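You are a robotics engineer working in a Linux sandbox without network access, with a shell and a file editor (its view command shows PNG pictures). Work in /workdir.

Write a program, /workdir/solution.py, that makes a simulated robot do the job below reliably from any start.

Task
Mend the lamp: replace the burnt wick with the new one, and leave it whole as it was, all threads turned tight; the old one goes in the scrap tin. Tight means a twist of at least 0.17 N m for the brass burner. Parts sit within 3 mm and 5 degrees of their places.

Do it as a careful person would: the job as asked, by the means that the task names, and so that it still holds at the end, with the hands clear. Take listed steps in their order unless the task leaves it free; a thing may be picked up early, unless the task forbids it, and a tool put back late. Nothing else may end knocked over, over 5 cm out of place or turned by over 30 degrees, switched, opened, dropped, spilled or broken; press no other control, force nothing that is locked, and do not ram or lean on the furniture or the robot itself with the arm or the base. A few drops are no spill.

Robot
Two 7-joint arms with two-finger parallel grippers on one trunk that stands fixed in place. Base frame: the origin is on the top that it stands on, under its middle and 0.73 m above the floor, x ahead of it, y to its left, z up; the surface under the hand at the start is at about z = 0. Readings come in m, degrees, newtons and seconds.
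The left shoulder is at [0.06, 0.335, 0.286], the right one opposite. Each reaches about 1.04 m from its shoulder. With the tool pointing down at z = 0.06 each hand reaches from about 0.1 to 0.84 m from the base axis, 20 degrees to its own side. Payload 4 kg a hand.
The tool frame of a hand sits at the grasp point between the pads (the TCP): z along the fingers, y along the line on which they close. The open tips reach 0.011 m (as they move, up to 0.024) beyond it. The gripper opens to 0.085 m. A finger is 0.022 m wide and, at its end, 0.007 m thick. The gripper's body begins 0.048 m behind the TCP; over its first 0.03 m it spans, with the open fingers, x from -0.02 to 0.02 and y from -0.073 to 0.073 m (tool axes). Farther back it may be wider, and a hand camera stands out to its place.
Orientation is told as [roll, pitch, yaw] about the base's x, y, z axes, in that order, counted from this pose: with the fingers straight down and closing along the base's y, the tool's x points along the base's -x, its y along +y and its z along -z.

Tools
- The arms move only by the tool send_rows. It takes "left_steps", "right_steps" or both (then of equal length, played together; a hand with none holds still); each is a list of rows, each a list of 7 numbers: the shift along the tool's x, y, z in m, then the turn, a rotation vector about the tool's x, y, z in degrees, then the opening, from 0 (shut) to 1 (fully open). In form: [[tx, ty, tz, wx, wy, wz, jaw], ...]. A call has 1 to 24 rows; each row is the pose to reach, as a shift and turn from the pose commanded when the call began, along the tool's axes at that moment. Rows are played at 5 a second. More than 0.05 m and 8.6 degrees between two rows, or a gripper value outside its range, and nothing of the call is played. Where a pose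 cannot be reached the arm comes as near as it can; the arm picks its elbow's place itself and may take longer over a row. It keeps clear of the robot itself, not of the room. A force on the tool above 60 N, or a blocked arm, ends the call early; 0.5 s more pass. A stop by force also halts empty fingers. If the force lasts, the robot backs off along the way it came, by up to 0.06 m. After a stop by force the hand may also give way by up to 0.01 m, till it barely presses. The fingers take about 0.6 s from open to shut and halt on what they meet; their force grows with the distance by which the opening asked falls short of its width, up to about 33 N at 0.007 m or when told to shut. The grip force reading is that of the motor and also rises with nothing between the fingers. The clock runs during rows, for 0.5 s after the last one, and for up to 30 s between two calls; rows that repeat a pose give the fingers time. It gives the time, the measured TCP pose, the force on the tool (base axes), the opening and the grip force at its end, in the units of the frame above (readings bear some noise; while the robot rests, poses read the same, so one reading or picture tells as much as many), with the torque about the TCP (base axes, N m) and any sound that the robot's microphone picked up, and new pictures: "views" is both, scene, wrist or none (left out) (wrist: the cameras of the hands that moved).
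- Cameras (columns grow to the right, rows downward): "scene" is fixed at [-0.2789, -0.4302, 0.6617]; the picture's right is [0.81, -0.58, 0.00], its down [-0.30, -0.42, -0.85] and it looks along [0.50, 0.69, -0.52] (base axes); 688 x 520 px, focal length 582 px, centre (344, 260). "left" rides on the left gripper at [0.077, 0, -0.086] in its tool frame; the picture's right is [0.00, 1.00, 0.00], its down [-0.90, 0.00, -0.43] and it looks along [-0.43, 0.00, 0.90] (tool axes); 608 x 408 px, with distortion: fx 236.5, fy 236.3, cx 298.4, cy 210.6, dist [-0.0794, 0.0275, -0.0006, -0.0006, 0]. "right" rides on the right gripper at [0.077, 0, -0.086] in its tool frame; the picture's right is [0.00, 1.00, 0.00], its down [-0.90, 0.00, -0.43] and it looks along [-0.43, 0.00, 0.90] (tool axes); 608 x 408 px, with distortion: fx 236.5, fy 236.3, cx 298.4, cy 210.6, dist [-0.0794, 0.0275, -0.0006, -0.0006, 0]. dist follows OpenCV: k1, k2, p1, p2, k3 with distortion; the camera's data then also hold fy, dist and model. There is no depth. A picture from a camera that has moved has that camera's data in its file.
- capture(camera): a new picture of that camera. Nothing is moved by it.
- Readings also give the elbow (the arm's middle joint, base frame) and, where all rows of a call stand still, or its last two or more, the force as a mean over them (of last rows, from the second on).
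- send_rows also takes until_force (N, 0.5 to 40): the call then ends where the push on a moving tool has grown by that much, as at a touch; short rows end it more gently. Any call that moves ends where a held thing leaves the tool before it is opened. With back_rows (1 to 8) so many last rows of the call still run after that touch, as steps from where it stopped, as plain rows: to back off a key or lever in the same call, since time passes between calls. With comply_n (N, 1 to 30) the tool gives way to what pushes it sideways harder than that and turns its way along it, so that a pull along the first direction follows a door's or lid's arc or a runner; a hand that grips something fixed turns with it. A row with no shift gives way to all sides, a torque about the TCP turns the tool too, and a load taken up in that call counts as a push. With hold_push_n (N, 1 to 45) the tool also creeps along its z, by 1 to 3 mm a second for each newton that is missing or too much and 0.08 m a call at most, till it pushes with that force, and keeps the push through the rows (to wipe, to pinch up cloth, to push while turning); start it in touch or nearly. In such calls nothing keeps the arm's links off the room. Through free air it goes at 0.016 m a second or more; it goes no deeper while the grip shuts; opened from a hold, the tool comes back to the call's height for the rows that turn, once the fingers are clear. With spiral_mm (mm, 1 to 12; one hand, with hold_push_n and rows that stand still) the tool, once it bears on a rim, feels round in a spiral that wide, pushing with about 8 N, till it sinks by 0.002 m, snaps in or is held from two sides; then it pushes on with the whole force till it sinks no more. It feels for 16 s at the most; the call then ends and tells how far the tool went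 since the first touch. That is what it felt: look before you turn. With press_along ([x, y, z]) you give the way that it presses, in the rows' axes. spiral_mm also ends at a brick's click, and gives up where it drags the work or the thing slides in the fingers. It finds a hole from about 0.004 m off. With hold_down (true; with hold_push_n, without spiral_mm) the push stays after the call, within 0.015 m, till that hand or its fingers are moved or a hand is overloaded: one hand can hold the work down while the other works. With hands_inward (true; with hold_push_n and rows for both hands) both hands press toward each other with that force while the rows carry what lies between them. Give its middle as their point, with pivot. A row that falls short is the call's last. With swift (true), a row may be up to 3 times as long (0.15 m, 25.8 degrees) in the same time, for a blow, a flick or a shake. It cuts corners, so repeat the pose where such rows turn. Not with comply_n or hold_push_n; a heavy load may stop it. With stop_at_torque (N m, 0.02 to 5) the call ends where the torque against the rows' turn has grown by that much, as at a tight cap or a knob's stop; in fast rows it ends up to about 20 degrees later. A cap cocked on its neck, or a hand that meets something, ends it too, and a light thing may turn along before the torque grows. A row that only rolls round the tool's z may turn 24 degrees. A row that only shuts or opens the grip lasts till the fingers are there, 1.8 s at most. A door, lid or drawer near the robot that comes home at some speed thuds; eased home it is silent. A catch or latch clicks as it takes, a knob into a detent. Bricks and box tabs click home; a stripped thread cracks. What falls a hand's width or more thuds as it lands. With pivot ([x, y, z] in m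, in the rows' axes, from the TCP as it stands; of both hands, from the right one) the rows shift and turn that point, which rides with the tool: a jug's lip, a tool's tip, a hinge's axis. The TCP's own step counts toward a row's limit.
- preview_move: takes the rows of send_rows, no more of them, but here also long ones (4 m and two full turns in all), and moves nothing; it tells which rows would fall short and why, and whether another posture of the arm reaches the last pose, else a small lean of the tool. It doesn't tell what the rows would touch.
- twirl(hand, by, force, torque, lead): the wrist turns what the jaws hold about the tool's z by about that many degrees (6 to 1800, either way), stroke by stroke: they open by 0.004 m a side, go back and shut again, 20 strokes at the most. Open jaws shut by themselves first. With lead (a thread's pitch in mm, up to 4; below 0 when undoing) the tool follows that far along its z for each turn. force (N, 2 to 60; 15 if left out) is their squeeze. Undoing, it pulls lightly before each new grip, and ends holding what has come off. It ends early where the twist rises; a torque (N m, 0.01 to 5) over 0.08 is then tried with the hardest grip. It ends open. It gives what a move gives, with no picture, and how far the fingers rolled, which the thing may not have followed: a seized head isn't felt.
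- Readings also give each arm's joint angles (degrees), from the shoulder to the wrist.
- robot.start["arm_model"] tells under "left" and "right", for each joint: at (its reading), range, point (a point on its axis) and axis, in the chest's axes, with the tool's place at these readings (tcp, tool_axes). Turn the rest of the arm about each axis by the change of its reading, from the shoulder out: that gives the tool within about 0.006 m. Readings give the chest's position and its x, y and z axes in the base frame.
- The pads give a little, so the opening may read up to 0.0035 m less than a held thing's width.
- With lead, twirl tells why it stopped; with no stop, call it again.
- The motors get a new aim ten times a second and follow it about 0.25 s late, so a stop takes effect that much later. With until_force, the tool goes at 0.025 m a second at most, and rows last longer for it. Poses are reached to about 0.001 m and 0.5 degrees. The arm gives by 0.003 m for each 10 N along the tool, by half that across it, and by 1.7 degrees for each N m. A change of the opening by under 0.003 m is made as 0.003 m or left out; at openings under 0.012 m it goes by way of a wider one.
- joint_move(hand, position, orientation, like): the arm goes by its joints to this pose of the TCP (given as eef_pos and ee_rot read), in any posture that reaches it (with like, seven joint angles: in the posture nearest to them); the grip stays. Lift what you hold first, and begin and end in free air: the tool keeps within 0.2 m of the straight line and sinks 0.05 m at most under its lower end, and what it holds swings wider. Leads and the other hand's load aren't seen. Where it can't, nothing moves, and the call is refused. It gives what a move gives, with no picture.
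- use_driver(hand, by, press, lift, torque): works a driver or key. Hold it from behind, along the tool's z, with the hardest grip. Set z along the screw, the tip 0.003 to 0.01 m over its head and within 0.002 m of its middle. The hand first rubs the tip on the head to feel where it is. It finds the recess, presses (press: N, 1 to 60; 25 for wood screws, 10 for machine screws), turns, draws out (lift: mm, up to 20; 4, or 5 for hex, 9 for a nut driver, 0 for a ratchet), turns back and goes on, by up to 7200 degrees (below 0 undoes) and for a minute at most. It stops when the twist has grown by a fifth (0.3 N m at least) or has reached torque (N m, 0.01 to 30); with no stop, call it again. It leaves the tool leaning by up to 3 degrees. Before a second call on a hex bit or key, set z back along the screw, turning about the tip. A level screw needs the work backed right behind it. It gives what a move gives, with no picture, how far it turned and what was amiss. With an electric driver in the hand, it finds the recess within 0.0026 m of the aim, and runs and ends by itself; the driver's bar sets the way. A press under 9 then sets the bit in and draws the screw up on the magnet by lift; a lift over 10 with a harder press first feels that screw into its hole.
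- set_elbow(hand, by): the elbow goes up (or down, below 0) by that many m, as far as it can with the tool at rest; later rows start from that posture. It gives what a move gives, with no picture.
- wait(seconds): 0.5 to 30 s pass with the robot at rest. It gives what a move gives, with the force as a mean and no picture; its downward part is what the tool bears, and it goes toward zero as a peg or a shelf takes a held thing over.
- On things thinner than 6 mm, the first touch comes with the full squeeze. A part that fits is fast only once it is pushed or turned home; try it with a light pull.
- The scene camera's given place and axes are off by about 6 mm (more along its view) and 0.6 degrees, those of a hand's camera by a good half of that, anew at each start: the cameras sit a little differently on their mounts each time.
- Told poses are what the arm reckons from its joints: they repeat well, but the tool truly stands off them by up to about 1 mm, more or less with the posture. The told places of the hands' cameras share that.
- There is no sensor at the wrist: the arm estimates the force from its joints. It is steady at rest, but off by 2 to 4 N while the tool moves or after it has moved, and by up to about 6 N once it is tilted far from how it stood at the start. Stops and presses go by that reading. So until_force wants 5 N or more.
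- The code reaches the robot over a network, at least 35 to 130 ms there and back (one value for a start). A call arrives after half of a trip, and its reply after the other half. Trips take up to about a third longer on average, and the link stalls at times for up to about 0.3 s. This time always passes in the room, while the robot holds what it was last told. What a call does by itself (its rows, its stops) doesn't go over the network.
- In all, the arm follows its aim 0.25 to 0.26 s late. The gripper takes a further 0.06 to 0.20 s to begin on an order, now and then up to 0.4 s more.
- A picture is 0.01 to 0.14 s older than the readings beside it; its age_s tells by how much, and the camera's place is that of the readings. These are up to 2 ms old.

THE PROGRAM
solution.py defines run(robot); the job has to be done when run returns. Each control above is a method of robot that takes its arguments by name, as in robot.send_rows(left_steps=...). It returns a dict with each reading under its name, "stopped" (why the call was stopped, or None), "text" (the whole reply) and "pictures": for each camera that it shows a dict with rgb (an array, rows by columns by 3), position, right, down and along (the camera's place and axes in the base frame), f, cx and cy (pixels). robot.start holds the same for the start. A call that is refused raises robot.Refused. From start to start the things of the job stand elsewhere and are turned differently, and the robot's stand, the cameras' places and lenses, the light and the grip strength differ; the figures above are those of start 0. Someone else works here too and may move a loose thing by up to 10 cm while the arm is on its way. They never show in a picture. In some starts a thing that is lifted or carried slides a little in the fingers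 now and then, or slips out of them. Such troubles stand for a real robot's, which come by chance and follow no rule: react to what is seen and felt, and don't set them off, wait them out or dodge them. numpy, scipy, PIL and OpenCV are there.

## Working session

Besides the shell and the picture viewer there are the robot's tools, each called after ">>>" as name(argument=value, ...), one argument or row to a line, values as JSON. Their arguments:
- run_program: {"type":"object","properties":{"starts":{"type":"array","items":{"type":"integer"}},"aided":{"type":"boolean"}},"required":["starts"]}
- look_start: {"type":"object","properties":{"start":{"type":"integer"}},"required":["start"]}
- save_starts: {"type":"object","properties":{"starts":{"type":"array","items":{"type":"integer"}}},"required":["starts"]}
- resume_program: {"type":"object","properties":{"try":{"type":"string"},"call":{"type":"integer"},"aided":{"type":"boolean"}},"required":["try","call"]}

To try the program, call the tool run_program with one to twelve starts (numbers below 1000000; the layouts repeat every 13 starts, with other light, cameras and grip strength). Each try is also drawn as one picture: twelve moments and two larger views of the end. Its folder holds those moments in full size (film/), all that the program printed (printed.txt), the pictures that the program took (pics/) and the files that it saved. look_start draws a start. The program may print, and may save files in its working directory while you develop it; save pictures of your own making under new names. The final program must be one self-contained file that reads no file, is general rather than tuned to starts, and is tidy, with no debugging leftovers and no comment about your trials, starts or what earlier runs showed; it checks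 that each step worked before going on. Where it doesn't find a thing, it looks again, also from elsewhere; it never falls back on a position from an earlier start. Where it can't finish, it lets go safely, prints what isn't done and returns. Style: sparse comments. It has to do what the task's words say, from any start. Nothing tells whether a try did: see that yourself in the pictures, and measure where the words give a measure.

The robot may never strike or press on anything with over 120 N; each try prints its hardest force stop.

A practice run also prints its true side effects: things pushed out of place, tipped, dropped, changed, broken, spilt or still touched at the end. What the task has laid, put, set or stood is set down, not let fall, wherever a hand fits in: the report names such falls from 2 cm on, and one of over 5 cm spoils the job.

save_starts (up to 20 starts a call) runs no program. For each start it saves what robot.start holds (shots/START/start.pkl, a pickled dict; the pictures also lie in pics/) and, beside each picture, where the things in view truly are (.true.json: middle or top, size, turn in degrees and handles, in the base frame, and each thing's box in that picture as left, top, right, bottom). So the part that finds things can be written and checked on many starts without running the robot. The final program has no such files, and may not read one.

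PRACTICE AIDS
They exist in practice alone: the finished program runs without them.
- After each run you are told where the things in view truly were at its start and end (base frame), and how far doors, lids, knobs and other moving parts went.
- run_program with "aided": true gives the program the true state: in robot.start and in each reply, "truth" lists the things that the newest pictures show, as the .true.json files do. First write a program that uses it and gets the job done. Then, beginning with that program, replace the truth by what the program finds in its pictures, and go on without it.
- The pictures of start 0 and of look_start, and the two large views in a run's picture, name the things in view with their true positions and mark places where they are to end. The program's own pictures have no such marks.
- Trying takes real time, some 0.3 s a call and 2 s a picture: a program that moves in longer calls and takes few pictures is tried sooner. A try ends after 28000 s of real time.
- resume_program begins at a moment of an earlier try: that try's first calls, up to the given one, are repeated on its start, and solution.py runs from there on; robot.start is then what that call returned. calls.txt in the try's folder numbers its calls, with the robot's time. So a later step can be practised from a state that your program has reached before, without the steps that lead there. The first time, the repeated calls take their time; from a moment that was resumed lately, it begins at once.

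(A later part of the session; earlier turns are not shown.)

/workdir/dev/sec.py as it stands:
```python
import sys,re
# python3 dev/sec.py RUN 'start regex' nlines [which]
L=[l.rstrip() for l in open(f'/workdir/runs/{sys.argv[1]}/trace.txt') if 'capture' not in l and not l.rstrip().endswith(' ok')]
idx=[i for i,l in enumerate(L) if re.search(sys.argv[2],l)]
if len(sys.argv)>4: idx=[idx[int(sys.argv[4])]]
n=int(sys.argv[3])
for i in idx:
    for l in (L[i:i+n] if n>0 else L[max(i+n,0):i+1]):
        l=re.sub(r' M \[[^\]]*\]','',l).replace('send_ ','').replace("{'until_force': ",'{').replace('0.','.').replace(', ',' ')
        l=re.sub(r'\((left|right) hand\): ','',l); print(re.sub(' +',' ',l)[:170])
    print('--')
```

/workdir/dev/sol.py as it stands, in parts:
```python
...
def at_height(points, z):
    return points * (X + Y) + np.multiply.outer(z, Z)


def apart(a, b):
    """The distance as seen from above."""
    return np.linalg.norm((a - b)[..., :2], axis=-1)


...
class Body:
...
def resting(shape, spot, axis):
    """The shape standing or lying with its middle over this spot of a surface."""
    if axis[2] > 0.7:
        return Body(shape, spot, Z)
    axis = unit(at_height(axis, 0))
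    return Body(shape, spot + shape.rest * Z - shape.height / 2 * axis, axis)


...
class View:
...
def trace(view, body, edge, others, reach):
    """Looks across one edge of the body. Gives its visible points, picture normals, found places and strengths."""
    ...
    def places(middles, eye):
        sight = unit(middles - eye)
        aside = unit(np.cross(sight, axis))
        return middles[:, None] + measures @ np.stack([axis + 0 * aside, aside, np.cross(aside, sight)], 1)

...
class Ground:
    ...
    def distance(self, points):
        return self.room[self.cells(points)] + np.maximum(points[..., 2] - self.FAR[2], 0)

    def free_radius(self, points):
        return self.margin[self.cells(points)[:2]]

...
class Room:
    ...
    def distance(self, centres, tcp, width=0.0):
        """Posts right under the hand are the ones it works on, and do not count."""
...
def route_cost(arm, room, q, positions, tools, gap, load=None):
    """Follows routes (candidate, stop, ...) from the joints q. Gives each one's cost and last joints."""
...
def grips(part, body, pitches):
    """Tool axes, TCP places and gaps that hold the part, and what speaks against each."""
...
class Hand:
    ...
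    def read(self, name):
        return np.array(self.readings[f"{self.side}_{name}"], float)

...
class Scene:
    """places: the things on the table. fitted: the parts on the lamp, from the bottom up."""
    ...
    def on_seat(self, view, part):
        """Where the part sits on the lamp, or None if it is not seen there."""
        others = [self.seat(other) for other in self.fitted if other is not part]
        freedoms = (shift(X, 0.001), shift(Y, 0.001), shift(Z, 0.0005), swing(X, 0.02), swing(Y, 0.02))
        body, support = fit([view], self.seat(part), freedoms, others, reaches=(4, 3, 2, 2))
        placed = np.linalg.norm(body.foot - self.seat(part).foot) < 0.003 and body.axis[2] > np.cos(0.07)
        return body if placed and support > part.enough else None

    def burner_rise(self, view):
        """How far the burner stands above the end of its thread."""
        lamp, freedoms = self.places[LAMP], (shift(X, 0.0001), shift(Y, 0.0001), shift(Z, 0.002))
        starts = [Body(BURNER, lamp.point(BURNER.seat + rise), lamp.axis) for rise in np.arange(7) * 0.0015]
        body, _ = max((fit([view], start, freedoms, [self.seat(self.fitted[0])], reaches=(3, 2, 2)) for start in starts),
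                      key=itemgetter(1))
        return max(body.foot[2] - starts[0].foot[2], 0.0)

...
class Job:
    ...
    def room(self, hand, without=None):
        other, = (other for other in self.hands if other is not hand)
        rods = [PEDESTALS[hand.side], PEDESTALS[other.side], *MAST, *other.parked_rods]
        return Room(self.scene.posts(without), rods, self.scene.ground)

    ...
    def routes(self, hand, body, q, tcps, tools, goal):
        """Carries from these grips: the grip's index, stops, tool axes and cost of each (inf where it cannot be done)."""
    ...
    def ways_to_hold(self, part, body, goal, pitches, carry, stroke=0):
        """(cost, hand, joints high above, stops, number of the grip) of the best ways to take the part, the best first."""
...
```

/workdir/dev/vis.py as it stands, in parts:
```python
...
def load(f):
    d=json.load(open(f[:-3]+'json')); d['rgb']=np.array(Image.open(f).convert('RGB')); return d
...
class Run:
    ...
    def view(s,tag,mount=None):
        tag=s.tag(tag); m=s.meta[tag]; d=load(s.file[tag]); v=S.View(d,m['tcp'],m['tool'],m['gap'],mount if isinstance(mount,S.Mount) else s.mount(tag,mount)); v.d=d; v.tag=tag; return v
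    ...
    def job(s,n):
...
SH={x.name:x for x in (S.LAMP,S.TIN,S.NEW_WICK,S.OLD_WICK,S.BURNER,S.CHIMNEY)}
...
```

```bash
cd /workdir && cat > dev/twist.py <<'E'
"turns and twists of the last tightening of each run"
import pickle,sys,re,numpy as np
for d in sys.argv[1:]:
    L=open(d+'/trace.txt').read(); 
    if '> tighten' not in L: print(d,'no tighten'); continue
    part=L[L.rindex('> tighten'):]; part=part[:part.index('-> tighten')] if '-> tighten' in part else part
    ns=[int(x) for x in re.findall(r'\[(\d+)\] \d+s',part)]; rises=[round(float(x)*1000,1) for x in re.findall(r'-> burner_rise (\S+)',part)]
    R={n:(k,r) for n,name,k,r in pickle.load(open(d+'/log.pkl','rb'))['replies']}
    out=[];tot=0;prev=None
    for n in ns:
        k,r=R[n]; side='left' if 'left_steps' in k else 'right' if 'right_steps' in k else None
        if not side: continue
        rows=np.array(k[side+'_steps']); yaw=r[side+'_ee_rot'][2]; mz=r[side+'_moment'][2]
        if rows[-1,6]==0 and rows[-1,5]>1 and prev: tot+=(prev[0]-yaw+90)%360-90
        if prev and prev[2]==0 and rows[-1,6]>0: out.append(round(prev[1]-mz,2))
        prev=(yaw,mz,rows[-1,6])
    print(d[5:],f'turned {tot:.0f}','twists',out[-4:],'rises',rises)
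E
python3 dev/twist.py runs/024_*; python3 dev/sec.py 024_start53 'chimney has slid' -8 | cut -c1-200;  python3 dev/sec.py 024_start53 'chimney is not to be' -14 | cut -c1-200; python3 dev/sec.py 024_start57 'burner is not to be' -12 | cut -c1-200;  python3 dev/sec.py 024_start57 'Trouble stopped' -3 | cut -c1-200; python3 dev/sec.py 024_start64 'Trouble stopped' -3 | cut -c1-200
```

```text
024_start53 turned 0 twists [-0.03, 0.0, 0.01] rises []
024_start54 turned 0 twists [0.01] rises []
024_start55 turned 0 twists [0.0] rises []
024_start56 turned 0 twists [-0.02] rises []
024_start57 turned 0 twists [0.02] rises []
024_start58 turned 0 twists [0.0] rises []
024_start59 turned 0 twists [-0.02] rises []
024_start60 turned 0 twists [0.01] rises []
024_start61 turned 0 twists [0.05] rises []
024_start62 turned 0 twists [-0.01] rises []
024_start63 turned 0 twists [0.01] rises []
024_start64 turned 0 twists [-0.01] rises []
 [322] 534s l n1 [.2379 .0902 .1273] [.0 -.1 149.8] F [1.5 .0 .1] gap .0345
> place lamp t=534
 [324] 536s l n4 [.2376 .0907 .2023] [.1 -.1 149.8] F [.8 -.2 -.7] gap .0345
 fit ['325_left'] chimney@[.2373 .0906 .0752] ax[.001 .001 1.0] moved [.2 -.1 -.0] sup .17
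 -> hold 325_left chimney@[.2261 .097 .0337] ax[.074 -.041 .996] tcp at .1691 best .66 regrip
 [326] 538s l n3 [.2381 .0907 .2444] [.1 .0 149.8] F [-.1 .0 .5] gap .0345
 fit ['327_left'] chimney@[.2269 .0968 .0758] ax[.072 -.04 .997] moved [.0 -.0 -.0] sup .56
 -> hold 327_left chimney@[.2269 .0968 .0758] ax[.072 -.04 .997] tcp at .1691 best .66 regrip
!! Trouble the chimney has slid in the fingers
--
 [334] 543s l n1 [.2272 .0904 .204] [.2 3.9 149.9] F [.9 -.3 -.5] gap .0345
 [335] 544s l n1 [.2235 .0901 .2038] [.0 4.7 149.9] F [1.5 -.2 -.1] gap .0345
> set_down chimney t=544
 fit ['336_left'] chimney@[.2244 .0895 .0347] ax[.0 -.0 1.0] moved [-.0 -.0 -.0] sup .65
 -> hold 336_left chimney@[.2244 .0895 .0347] ax[.0 -.0 1.0] tcp at .1691 best .65 regrip
 [337] 545s l n1 [.2238 .0902 .2037] [.1 4.7 149.9] F [1.5 -.2 .0] gap .0345
 [338] 547s l n8 {6} [.2233 .0896 .1741] [.1 4.7 149.9] F [1.8 .3 1.1] gap .0345
 [339] 550s l n24 {6} [.2235 .0896 .1665] [.0 4.6 149.9] F [.9 .1 .7] gap .0345 STOP row 9 touch; the commanded pose now lies on the row's line as far along as the tool g
 [340] 550s l n1 [.2235 .0896 .1664] [.0 4.6 149.9] F [1.0 -.1 1.0] gap .0467
 [341] 552s l n2 [.2217 .0911 .1883] [.1 4.7 149.8] F [1.2 -.6 .0] gap .0467
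 fit ['342_left'] chimney@[.225 .0862 -.0] ax[-.0 -.0 1.0] moved [.6 -2.9 -.0] sup .20
 find 1 chimney@[.2276 .0733 .0] ax[.0 .0 1.0] score .21 near
 find 1 chimney@[.1695 .0634 .02] ax[.966 .259 .0] score .24 near lying
 -> refine chimney@[.1605 .0622 .02] ax[.967 .253 .0] sup .05
!! Trouble the chimney is not to be seen
--
 -> on_seat True
> pick burner lamp t=376
> grasp burner lamp t=376
> ways_to_hold burner burner@[.0298 .1194 .0] ax[.0 .0 1.0] lamp t=376
 ways [(.43 'r') (.44 'r') (.45 'r') (.53 'r') (.63 'r')] cpu 1.5
 [218] 379s r n4 [.1758 .1636 .3605] [.2 .2 -74.8] F [-.6 -2.9 .5] gap .0407
 [219] 382s joint r [.0298 .1189 .3599] [.1 .2 -105.1] F [1.7 -2.1 1.3] gap .0407
 [221] 383s r n1 [.0298 .1191 .3596] [.1 .2 -105.1] F [1.8 -2.2 1.5] gap .0688
 [223] 386s r n7 [.0298 .1192 .0888] [.1 .2 -105.1] F [-1.4 -1.3 2.8] gap .0688
 fit ['224_right'] burner@[.0292 .119 .0] ax[-.0 .0 1.0] moved [-.7 -.4 .0] sup .02
 find 1 burner@[.0998 .0694 .0] ax[.0 .0 1.0] score .20 near
 find 1 burner@[.0836 .0581 .0248] ax[.707 .707 .0] score .26 near lying
!! Trouble the burner is not to be seen
--
 [265] 485s r n1 [.0973 .0629 .0261] [-.2 14.1 75.0] F [-.7 -2.3 .1] gap .0497
> place lamp t=485
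 [267] 487s r n10 [.1041 .0874 .1293] [-.1 14.0 75.0] F [.8 -1.1 1.0] gap .0 STOP row 6 the held thing left the tool
!! Trouble stopped in row 6 the held thing left the tool; the commanded pose is now the measured one
--
 fit ['134_right'] lamp@[.1417 .0331 .0005] ax[.001 .001 1.0] moved [.4 .1 .6] sup .92
 -> lamp_is_lifted False
 [135] 235s r n7 [.1412 .0327 .1837] [.0 .1 -135.0] F [1.1 .0 -.4] gap .0319 STOP row 7 the held thing left the tool
!! Trouble stopped in row 7 the held thing left the tool; the commanded pose is now the measured one
--
```

View /workdir/runs/024_start64/film.png

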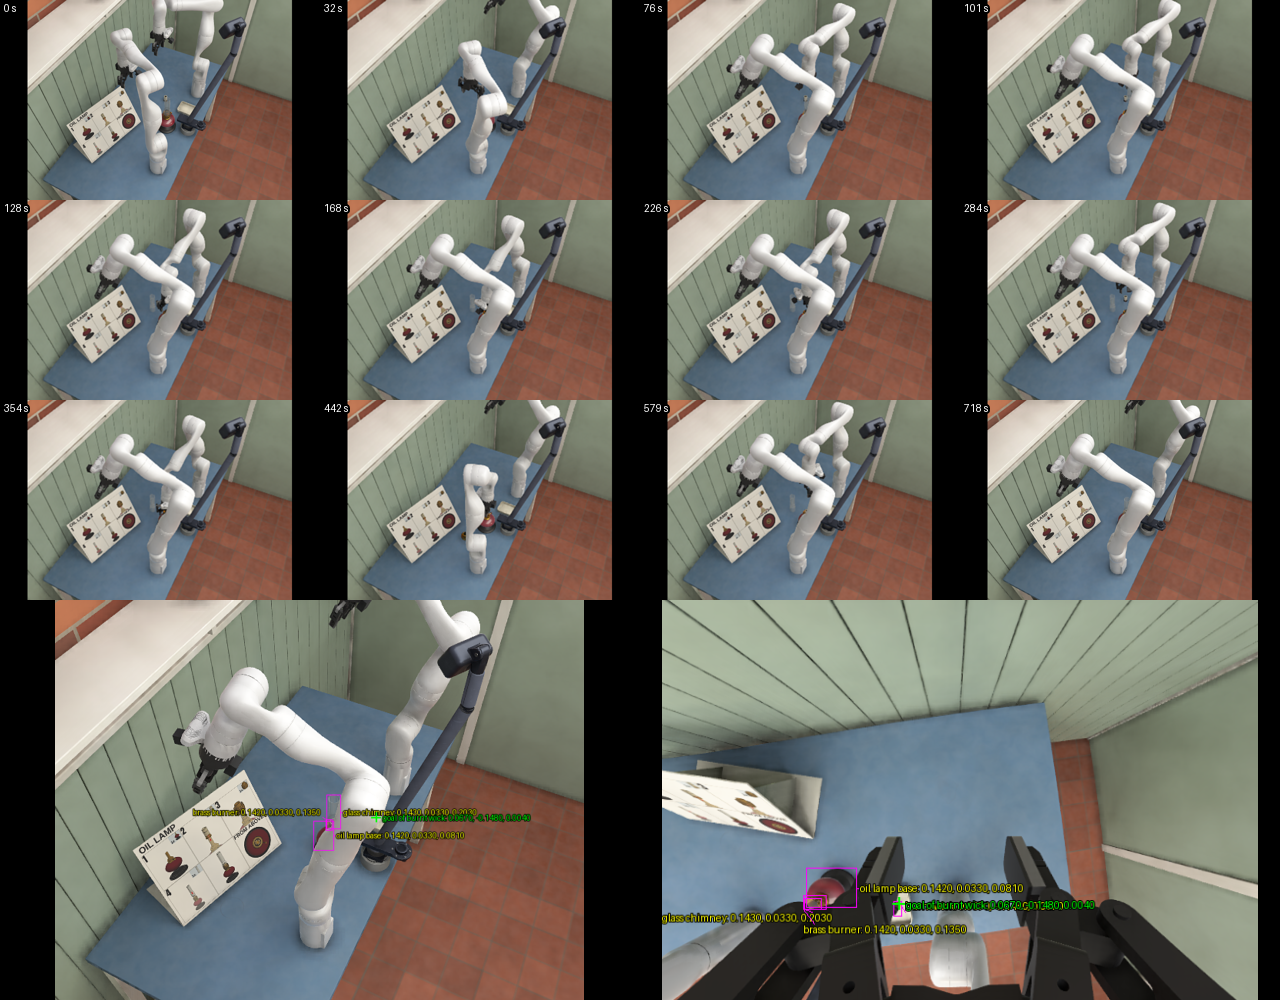

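```bash
cd /workdir && sed -i "s/L.rindex('> tighten')/L.rindex('\\\\n> tighten')/" dev/twist.py && python3 dev/twist.py runs/024_*; python3 dev/sec.py 024_start57 'burner is not to be' 75 | grep -v "joint\|n1 " | cut -c1-150
```

```text
024_start53 turned 728 twists [0.05, 0.03, 0.02, 0.37] rises [2.0, 1.5, 1.2, 0.4, 0.1, 0.0]
024_start54 turned 728 twists [0.05, 0.3, -0.06, 0.45] rises [2.1, 1.6, 1.2, 1.0, 0.2, 0.0, 0.0, 0.0]
024_start55 turned 727 twists [-0.11, 0.04, 0.03, 0.33] rises [2.1, 1.6, 1.1, 1.0, 0.2, 0.0]
024_start56 turned 728 twists [0.03, 0.03, 0.17, 0.35] rises [2.5, 2.0, 1.6, 1.2, 0.6, 0.1, 0.0]
024_start57 turned 715 twists [0.12, -0.1, 0.21, 0.3] rises [2.1, 1.7, 1.2, 0.7, 0.2, 0.0, 0.0]
024_start58 turned 742 twists [0.06, 0.04, 0.08, 0.37] rises [1.8, 1.3, 0.9, 0.4, 0.0, 0.0]
024_start59 turned 729 twists [0.03, 0.07, 0.15, 0.48] rises [2.1, 1.7, 1.2, 0.7, 0.2, 0.0, 0.0]
024_start60 turned 717 twists [0.04, 0.03, 0.1, 0.38] rises [2.1, 1.6, 1.3, 0.7, 0.5, 0.1, 0.0]
024_start61 turned 727 twists [0.03, 0.0, 0.26, 0.42] rises [1.8, 1.2, 0.8, 0.4, 0.0, 0.0, 0.0]
024_start62 turned 721 twists [-0.01, 0.0, 0.18, 0.31] rises [1.8, 1.2, 0.7, 0.3, 0.1, 0.0, 0.0, 0.0]
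024_start63 turned 726 twists [-0.07, 0.06, -0.1, 0.42] rises [1.8, 1.5, 1.0, 0.7, 0.2, 0.0]
024_start64 turned 712 twists [0.0, 0.08, 0.07, 0.34] rises [2.1, 1.7, 1.3, 0.7, 0.2, 0.0]
!! Trouble the burner is not to be seen
> recover t=386
 [226] 390s r n7 [.0297 .1188 .3611] [.0 .2 -105.1] F [.4 -.7 2.3] gap .0839
> survey t=390
> look_on_lamp t=390
> ways_to_hold burner burner@[.176 .1647 .1151] ax[-.001 -.002 1.0] t=390
 ways [(.05 'r') (.05 'r') (.07 'r') (.07 'r') (.08 'r')] cpu .1
 [231] 396s r n4 [.1757 .1645 .2029] [.2 .2 -164.9] F [-.4 -1.0 2.8] gap .0688
 fit ['232_right'] lamp@[.1762 .1648 -.0] ax[.0 .0 1.0] moved [.3 .2 -.0] sup .79
> on_seat burner t=396
 fit ['232_right'] burner@[.1761 .1651 .1149] ax[.003 .003 1.0] moved [-.1 .4 -.0] sup .25
 -> on_seat False
 [233] 398s r n4 [.1758 .1645 .3593] [.1 .2 -164.9] F [.3 -3.7 1.1] gap .0688
 find 6 burner@[.1 .06 .0] ax[.0 .0 1.0] score 1.04
 find 6 burner@[.0837 .0763 .0248] ax[.707 -.707 .0] score .74 lying
> pick burner lamp t=442
> grasp burner lamp t=442
> ways_to_hold burner burner@[.1 .06 .0] ax[.0 .0 1.0] lamp t=442
 ways [(2.08 'r') (2.42 'r') (2.7 'l') (3.01 'l')] cpu .7
> ways_to_hold burner burner@[.1 .06 .0] ax[.0 .0 1.0] lamp t=442
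 ways [(2.15 'r') (2.16 'r') (2.42 'r') (2.49 'r') (2.55 'l')] cpu 2.1
 [258] 468s r n24 {10} [.1038 .0755 .2638] [-.1 14.0 75.0] F [.6 -1.3 3.2] gap .0688
 [259] 474s r n24 {10} [.1042 .0749 .168] [-.1 14.1 75.0] F [2.3 -.7 2.7] gap .0688
 [260] 478s r n20 {10} [.1039 .0751 .0889] [-.2 14.1 75.0] F [-.1 -2.6 2.8] gap .0688
 fit ['261_right'] burner@[.0977 .0626 -.0001] ax[.0 -.001 1.0] moved [-2.3 2.5 -.1] sup .79
 [263] 483s r n17 {7} [.0975 .0629 .0263] [-.1 14.0 75.0] F [-.6 -2.0 -.1] gap .0688
 fit ['264_right'] burner@[.0977 .0622 .0001] ax[-.0 -.001 1.0] moved [-.0 -.3 .1] sup .63
> place lamp t=485
 [267] 487s r n10 [.1041 .0874 .1293] [-.1 14.0 75.0] F [.8 -1.1 1.0] gap .0 STOP row 6 the held thing left the tool
!! Trouble stopped in row 6 the held thing left the tool; the commanded pose is now the measured one
> recover t=487
 [270] 491s r n6 [.1038 .0869 .3605] [-.1 13.9 75.0] F [-.6 -1.5 1.4] gap .04
> survey t=491
> look_on_lamp t=491
> ways_to_hold burner burner@[.1762 .1648 .115] ax[.0 .0 1.0] t=491
 ways [(.05 'r') (.06 'r') (.07 'r') (.07 'r') (.08 'r')] cpu .2
 [275] 506s r n4 [.176 .1651 .2035] [-.1 -.1 -165.0] F [.7 -1.8 3.3] gap .0688
 fit ['276_right'] lamp@[.1765 .1654 .0] ax[-.001 -.001 1.0] moved [.2 .5 .0] sup .78
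> on_seat burner t=506
 fit ['276_right'] burner@[.1761 .1656 .115] ax[-.002 -.0 1.0] moved [-.3 .4 .0] sup .25
 -> on_seat False
 [277] 508s r n4 [.1757 .1649 .3606] [-.3 .0 -165.0] F [-1.2 -1.4 1.9] gap .0688
--
```

```bash
cd /workdir && grep -il "crack" runs/02*/trace.txt | head; awk 'length>120 {print FILENAME":"FNR": "length}' src/*.py | wc -l; awk 'length>120 {print FILENAME":"FNR": "$0}' src/*.py | cut -c5-; cat > dev/unused.py <<'E'
import ast,re,collections
s=open('/workdir/dev/sol.py').read(); t=ast.parse(s); words=collections.Counter(re.findall(r'\w+',s))
for n in ast.walk(t):
    if isinstance(n,(ast.FunctionDef,ast.ClassDef)) and words[n.name]<2: print('unused def',n.name)
    if isinstance(n,ast.Attribute) and isinstance(n.ctx,ast.Store) and words[n.attr]<2: print('unused attr',n.attr)
    if isinstance(n,ast.FunctionDef):
        st={x.id for x in ast.walk(n) if isinstance(x,ast.Name) and isinstance(x.ctx,ast.Store)}|{a.arg for a in n.args.args}
        ld={x.id for x in ast.walk(n) if isinstance(x,ast.Name) and isinstance(x.ctx,ast.Load)}
        if st-ld-{'_','self'}: print(n.name,'unused local',st-ld-{'_','self'})
for n in t.body:
    for x in ast.walk(n) if isinstance(n,(ast.Assign,ast.Import,ast.ImportFrom)) else ():
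        name=x.id if isinstance(x,ast.Name) else (x.asname or x.name) if isinstance(x,ast.alias) else None
        if name and words[name]<2: print('unused',name)
E
python3 dev/unused.py
```

```text
33
b_shapes.py:73:     return Shape(name, 0.046, 0.014, spots, (*edges, ("rim", (0.0024, 0.0141), "brass")), outline, ((0.0, 0.0455, 0.011),),
b_shapes.py:106:     likely=0.4, enough=0.4, seat=0.128, meets=0.146, rest=0.02, hold=0.127, lying_holds=(0.115, 0.14, 0.075), width=0.0353)
c_view.py:26:     """Where a hand's camera is told to sit on the tool, how it sits off that (shift, turn), and how well this is known."""
c_view.py:60:                 "brass": ramp(green - blue, 0.2, 0.4) * ramp(red - green, -0.05, 0.05) * ramp(red + blue - 2 * green, 0.25, 0.1),
c_view.py:61:                 "floor": ramp(red - green, 0.22, 0.35) * ramp(green - blue, 0.05, 0.12) * ramp(red + blue - 2 * green, 0.05, 0.15),
e_plan.py:7: FINGER_BALLS = np.array([(0.005, 0.0035, 0.014, 0.0065), (-0.005, 0.0035, 0.014, 0.0065), (0, 0.003, 0.0, 0.011), (0, 0.01, -0.018, 0.015)])
e_plan.py:90:         return np.concatenate(centres, 1), np.concatenate([local[:, 3], [0.045, 0.045, 0.05, 0.06, 0.05, 0.045, 0.045]]), tcp, tool
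e_plan.py:168:         return tools, np.tile(body.point(part.hold), (len(tools), 1)), np.full(len(tools), part.width), 0.5 * np.abs(pitch)
e_plan.py:179:     against = 0.3 * np.abs(lean - 0.5 * (part is not OLD_WICK)) + np.abs(roll) + 0.6 * (askew != 0) + 0.2 * (hold != part.lying_holds[0])
e_plan.py:194:     A lying body is stood up only by a hand that leans toward its top; where it is laid down again, such a grip must fit.
e_plan.py:219:     stops = np.stack([start, first, shoulder(first), via, shoulder(before), before, hover, last, at_height(last, TRAVEL)], 1)
e_plan.py:226:     axes[laid, -1] = turn(np.outer(heading, Z)) @ turn(0.5 * Y) @ upright_tool(np.pi * (np.cos(heading - heading_now) > 0))
f_hands.py:14:         self.parked_rods = [(joints[0, 1], joints[0, 3], 0.06), (joints[0, 3], joints[0, 5], 0.055), (joints[0, 5], tcp, 0.075)]
f_hands.py:60:             stopped = self.play([np.append(row[:6] * k / count, self.opening) for k in range(1, min(count, 24) + 1)], **options)
g_scene.py:40:                 radius, top = max([0.008] + [p.radius for p in on]), max([LAMP.height] + [p.seat + p.height for p in on])
g_scene.py:41:                 posts += [(*body.foot[:2], *size) for size in ((0.064, 0.015), (0.056, 0.09), (0.045, 0.112), (radius, top))]
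g_scene.py:49:                     corners = body.middle + np.array([(1, 1), (1, -1), (-1, 1), (-1, -1)]) @ (0.04 * body.axis, 0.025 * np.cross(Z, body.axis))
g_scene.py:89:         same, reverse = (max((fit(views, resting(thing, at_height(body.middle + along * axis, 0), axis), LYING, others, reaches)
g_scene.py:98:             guesses = [guess for score, guess in self.guesses(views[-1:], thing, old.middle) if score > 0.6 * thing.likely]
g_scene.py:109:         lamp, _ = fit([view], replace(self.places[LAMP], shape=stacked(self.fitted)), (*STANDING, shift(Z, 0.01)), [held])
g_scene.py:124:         body, _ = max((fit([view], start, freedoms, [self.seat(self.fitted[0])], reaches=(3, 2, 2)) for start in starts),
g_scene.py:135:         """Some places on the table to set the part, each with what speaks against it. Standing one up takes more room."""
h_job.py:27:         tasks += [f"{part.name} onto the lamp" for part in MENDED if part not in scene.fitted or OLD_WICK in scene.fitted]
h_job.py:153:             self.hover_over(OLD_WICK, Body(OLD_WICK, at_height(scene.places[TIN].middle, TIN_FLOOR), Z), None, look_only=True)
h_job.py:190:             spots, axes = [(at_height(self.scene.places[TIN].middle, TIN_FLOOR), 0.0)], [Z if body.stands else body.axis]
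h_job.py:196:         """Carries from these grips: the grip's index, stops, tool axes and cost of each (inf where it cannot be done)."""
h_job.py:211:         return grip, stops, axes, np.where(np.max([lift, cost, put], 0) < BLOCKED, lift / 2 + cost + put + against, np.inf)
h_job.py:214:         """(cost, hand, joints high above, stops, number of the grip) of the best ways to take the part, the best first."""
h_job.py:229:                 twisting, _ = route_cost(hand.arm, room, low, stops[index][:, [2, 2]], np.stack([tools[index], turned], 1), part.width + PLAY)
h_job.py:231:             cost = worst + against[index] + 0.1 * np.abs(high[:, 2]) + 0.05 * np.abs(high[:, 6]) + 0.2 * (hand is not self.hand)
h_job.py:406:             freedoms = (shift(across, aside), shift(body.axis, along), swing(closing, tilt), shift(closing, 0.0003), swing(across, 0.003))
h_job.py:417:             swung, better = best([loose.top], turn(np.outer(np.linspace(-0.4, 0.4, 17), closing)) @ body.axis, 0.01, 0.004, 0.04)
h_job.py:514:             entry = at_height(wick.top if wick else scene.places[LAMP].point(part.meets), part.meets) + start - body.foot
unused def run
```

```bash
cd /workdir && cat > dev/mc2.py <<'E'
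"Monte Carlo: plan the whole job on random layouts.  python3 dev/mc2.py N seed"
from vis import *
import sys,time
rng=np.random.default_rng(int(sys.argv[2])); N=int(sys.argv[1])
PITCH=(0,14,-14,27,-27,40,-40)
def ways(j,part,goal,stroke=0):
    body=j.scene.body(part)
    for pitches in ((0,),PITCH)[:1 if stroke else 2]:
        w=j.ways_to_hold(part,body,goal,pitches,not stroke,stroke)
        if w and w[0][0]<S.CRAMPED: break
    return w,pitches
def carry(j,part,goal):
    sc=j.scene; w,pitches=ways(j,part,goal); body=sc.body(part); note=''
    if not w and goal: note='r'; w=j.ways_to_hold(part,body,None,pitches,True); goal2=None
    else: goal2=goal
    if not w: return 'X'
    cost,hand,q,stops,g=w[0]; j.hand=hand; tools=S.grips(part,body,pitches)[0]
    _,low=S.route_cost(hand.arm,j.room(hand,part),q[None],stops[None],np.repeat(tools[g][None,None],3,1),part.width)
    _,st,ax,c=j.routes(hand,body,low,stops[2][None],tools[g][None],goal2)
    if part in sc.fitted: sc.fitted.remove(part)
    sc.places.pop(part,None)
    if goal2 is S.LAMP: sc.fitted.append(part)
    elif goal2 is None: sc.places[part]=S.Body(part,S.at_height(st[np.argmin(c),7],0),S.Z)
    return f'{cost:.1f}'+(note and '>'+carry(j,part,goal) if len(sys.argv) and note and not getattr(j,'deep',0) and not setattr(j,'deep',1) else note)
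for it in range(N):
    r=f'024_start{rng.integers(53,65)}'; R=Run(r); st=[s for s in R.L['states'] if not s['missing']][0]; j=R.job(st['n']); sc=j.scene
    def spot(rad,xs,ys):
        while True:
            p=np.array([rng.uniform(*xs),rng.uniform(*ys),0])
            if np.hypot(*p[:2])>.13+.3*rad and min(S.apart(p,np.array([.06,y,0])) for y in (.33,-.33))>.1+rad/1.5 and sc.ground.free_radius(p)>rad+.01 and sc.ground.distance(p+.1*S.Z)>rad+.04: return p
    while True:
        l,w,t=spot(.064,(0,.35),(-.27,.27)),spot(.014,(0,.3),(-.25,.25)),spot(.06,(0,.28),(-.3,.3))
        if .11<S.apart(l,w)<.32 and .19<S.apart(l,t)<.43 and S.apart(w,t)>.11: break
    a=rng.uniform(0,3.14); sc.places={S.LAMP:S.Body(S.LAMP,l,S.Z),S.TIN:S.resting(S.TIN,t,np.array([np.cos(a),np.sin(a),0])),S.NEW_WICK:S.Body(S.NEW_WICK,w,S.Z)}
    out=[]
    try:
        out.append(carry(j,S.CHIMNEY,None)); u=ways(j,S.BURNER,None,-120)[0]; out.append(f'u{u[0][0]:.1f}' if u else 'uX')
        for part,goal in ((S.BURNER,None),(S.OLD_WICK,S.TIN),(S.NEW_WICK,S.LAMP),(S.BURNER,S.LAMP)): j.deep=0; out.append(carry(j,part,goal))
        u=ways(j,S.BURNER,None,120)[0]; out.append(f't{u[0][0]:.1f}' if u else 'tX'); j.deep=0; out.append(carry(j,S.CHIMNEY,S.LAMP))
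    except Exception as e: out.append(repr(e)[:60])
    print(r[9:],'L',l[:2].round(2),'W',w[:2].round(2),'T',t[:2].round(2),*out,flush=True)
E
cat > dev/t38.py <<'E'
"on_seat supports: the part that is there, and the next one that is not"
from vis import *
import re,glob
res={}
for d in sorted(glob.glob('/workdir/runs/02[34]_*')):
    R=Run(d); L=open(d+'/trace.txt').read()
    for f in R.fits:
        if f['name']!='lamp' or f['held'] or f['others'] or len(f['tags'])>1 or len(f['freedoms'])!=5: continue
        m=R.meta[f['tags'][0]]; z=m['tcp'][2]; on=f['fitted']; k=len(on)
        nxt=[['old wick','new wick'],['burner'],['chimney'],[]][k]
        if not (.19<z<.21 and k<2 or z>.3 and k==2 or (k and abs(z-[0,.206,.2,.318][k])<.012)): continue
        v=R.view(f['tags'][0]); sc=S.Scene.__new__(S.Scene); sc.fitted=[SH[x] for x in on]; sc.loose=True; sc.places={S.LAMP:S.Body(S.LAMP,*f['end'])}
        got=[]; f0=S.fit
        def g(*a,**kw): b,s=f0(*a,**kw); got.append(s); return b,s
        S.fit=g
        for n in nxt:
            if .19<z<.21 and k<2 or z>.3: ok=sc.on_seat(v,SH[n]); res.setdefault((n,False),[]).append((got[-1],bool(ok)))
        if k and abs(z-[0,.206,.2,.318][k])<.012:
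            if k==2: sc.loose=sc.burner_rise(v)>.0015
            ok=sc.on_seat(v,SH[on[-1]]); res.setdefault((on[-1],True),[]).append((got[-1],bool(ok)))
        S.fit=f0
for k,v in sorted(res.items()):
    a=np.array(v); print(k,len(a),'accepted',int(a[:,1].sum()),np.percentile(a[:,0],[0,5,50,95,100]).round(2))
E
(OMP_NUM_THREADS=1 timeout 560 python3 dev/mc2.py 40 1 > tmp/mc2_1.txt 2>&1 &) ; OMP_NUM_THREADS=1 timeout 500 python3 dev/t38.py; cat tmp/mc2_1.txt
```

```text
('burner', False) 54 accepted 3 [0.09 0.12 0.17 0.39 0.59]
('burner', True) 97 accepted 97 [0.46 0.48 0.68 0.75 0.77]
('chimney', False) 7 accepted 0 [0.09 0.09 0.14 0.26 0.28]
('chimney', True) 49 accepted 49 [0.72 0.75 0.86 0.92 0.95]
('new wick', False) 15 accepted 0 [0.17 0.17 0.21 0.26 0.26]
('new wick', True) 23 accepted 23 [0.55 0.57 0.64 0.76 0.79]
('old wick', False) 15 accepted 0 [0.14 0.15 0.19 0.26 0.27]
('old wick', True) 31 accepted 30 [0.42 0.48 0.67 0.76 0.78]
```

```bash
cd /workdir && sed -i 's/^for k,v in sorted(res.items()):/print(np.sort(np.array(res["burner",False])[:,0])[-8:].round(2))\nfor k,v in sorted(res.items()):/' dev/t38.py && OMP_NUM_THREADS=1 timeout 300 python3 dev/t38.py | head -1; sleep 200; cat tmp/mc2_1.txt; ps aux | grep mc2 | head -3
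```

```text
[0.25 0.25 0.25 0.28 0.31 0.53 0.59 0.59]
58 L [0.09 0.18] W [0.15 0.01] T [ 0.13 -0.14] 1.1 u0.6 2.7 1.7 1.0 1.0 t0.7 0.9
59 L [ 0.19 -0.16] W [ 0.3  -0.13] T [0.07 0.16] 0.6 u0.2 0.9 1.7 0.7 0.4 t0.0 0.3
62 L [0.13 0.14] W [ 0.04 -0.14] T [ 0.16 -0.07] 0.6 u0.0 1.0 1.3 1.1 0.8 t0.0 0.4
54 L [ 0.03 -0.15] W [ 0.27 -0.09] T [0.01 0.2 ] 0.9 u0.2 0.8 3.1 0.7 0.5 t0.1 0.4
56 L [ 0.12 -0.2 ] W [ 0.12 -0.08] T [ 0.24 -0.05] 1.2 u0.7 1.3 1.2 0.9 0.8 t0.8 0.9
54 L [0.23 0.24] W [0.1  0.13] T [ 0.16 -0.  ] 1.0 u0.7 1.3 1.9 1.4 1.5 t0.6 0.5
62 L [ 0.24 -0.03] W [0.12 0.1 ] T [ 0.15 -0.21] 0.6 u0.0 1.1 1.5 0.6 0.8 t0.0 0.4
59 L [ 0.24 -0.04] W [ 0.01 -0.17] T [ 0.21 -0.25] 0.6 u0.0 0.8 1.5 0.5 0.6 t0.0 0.5
agent     7695  0.0  0.0   7696  3220 ?        S    00:12   0:00 timeout 560 python3 dev/mc2.py 40 1
agent     7722  0.0  0.0   4320  2604 ?        S    00:16   0:00 grep mc2
```

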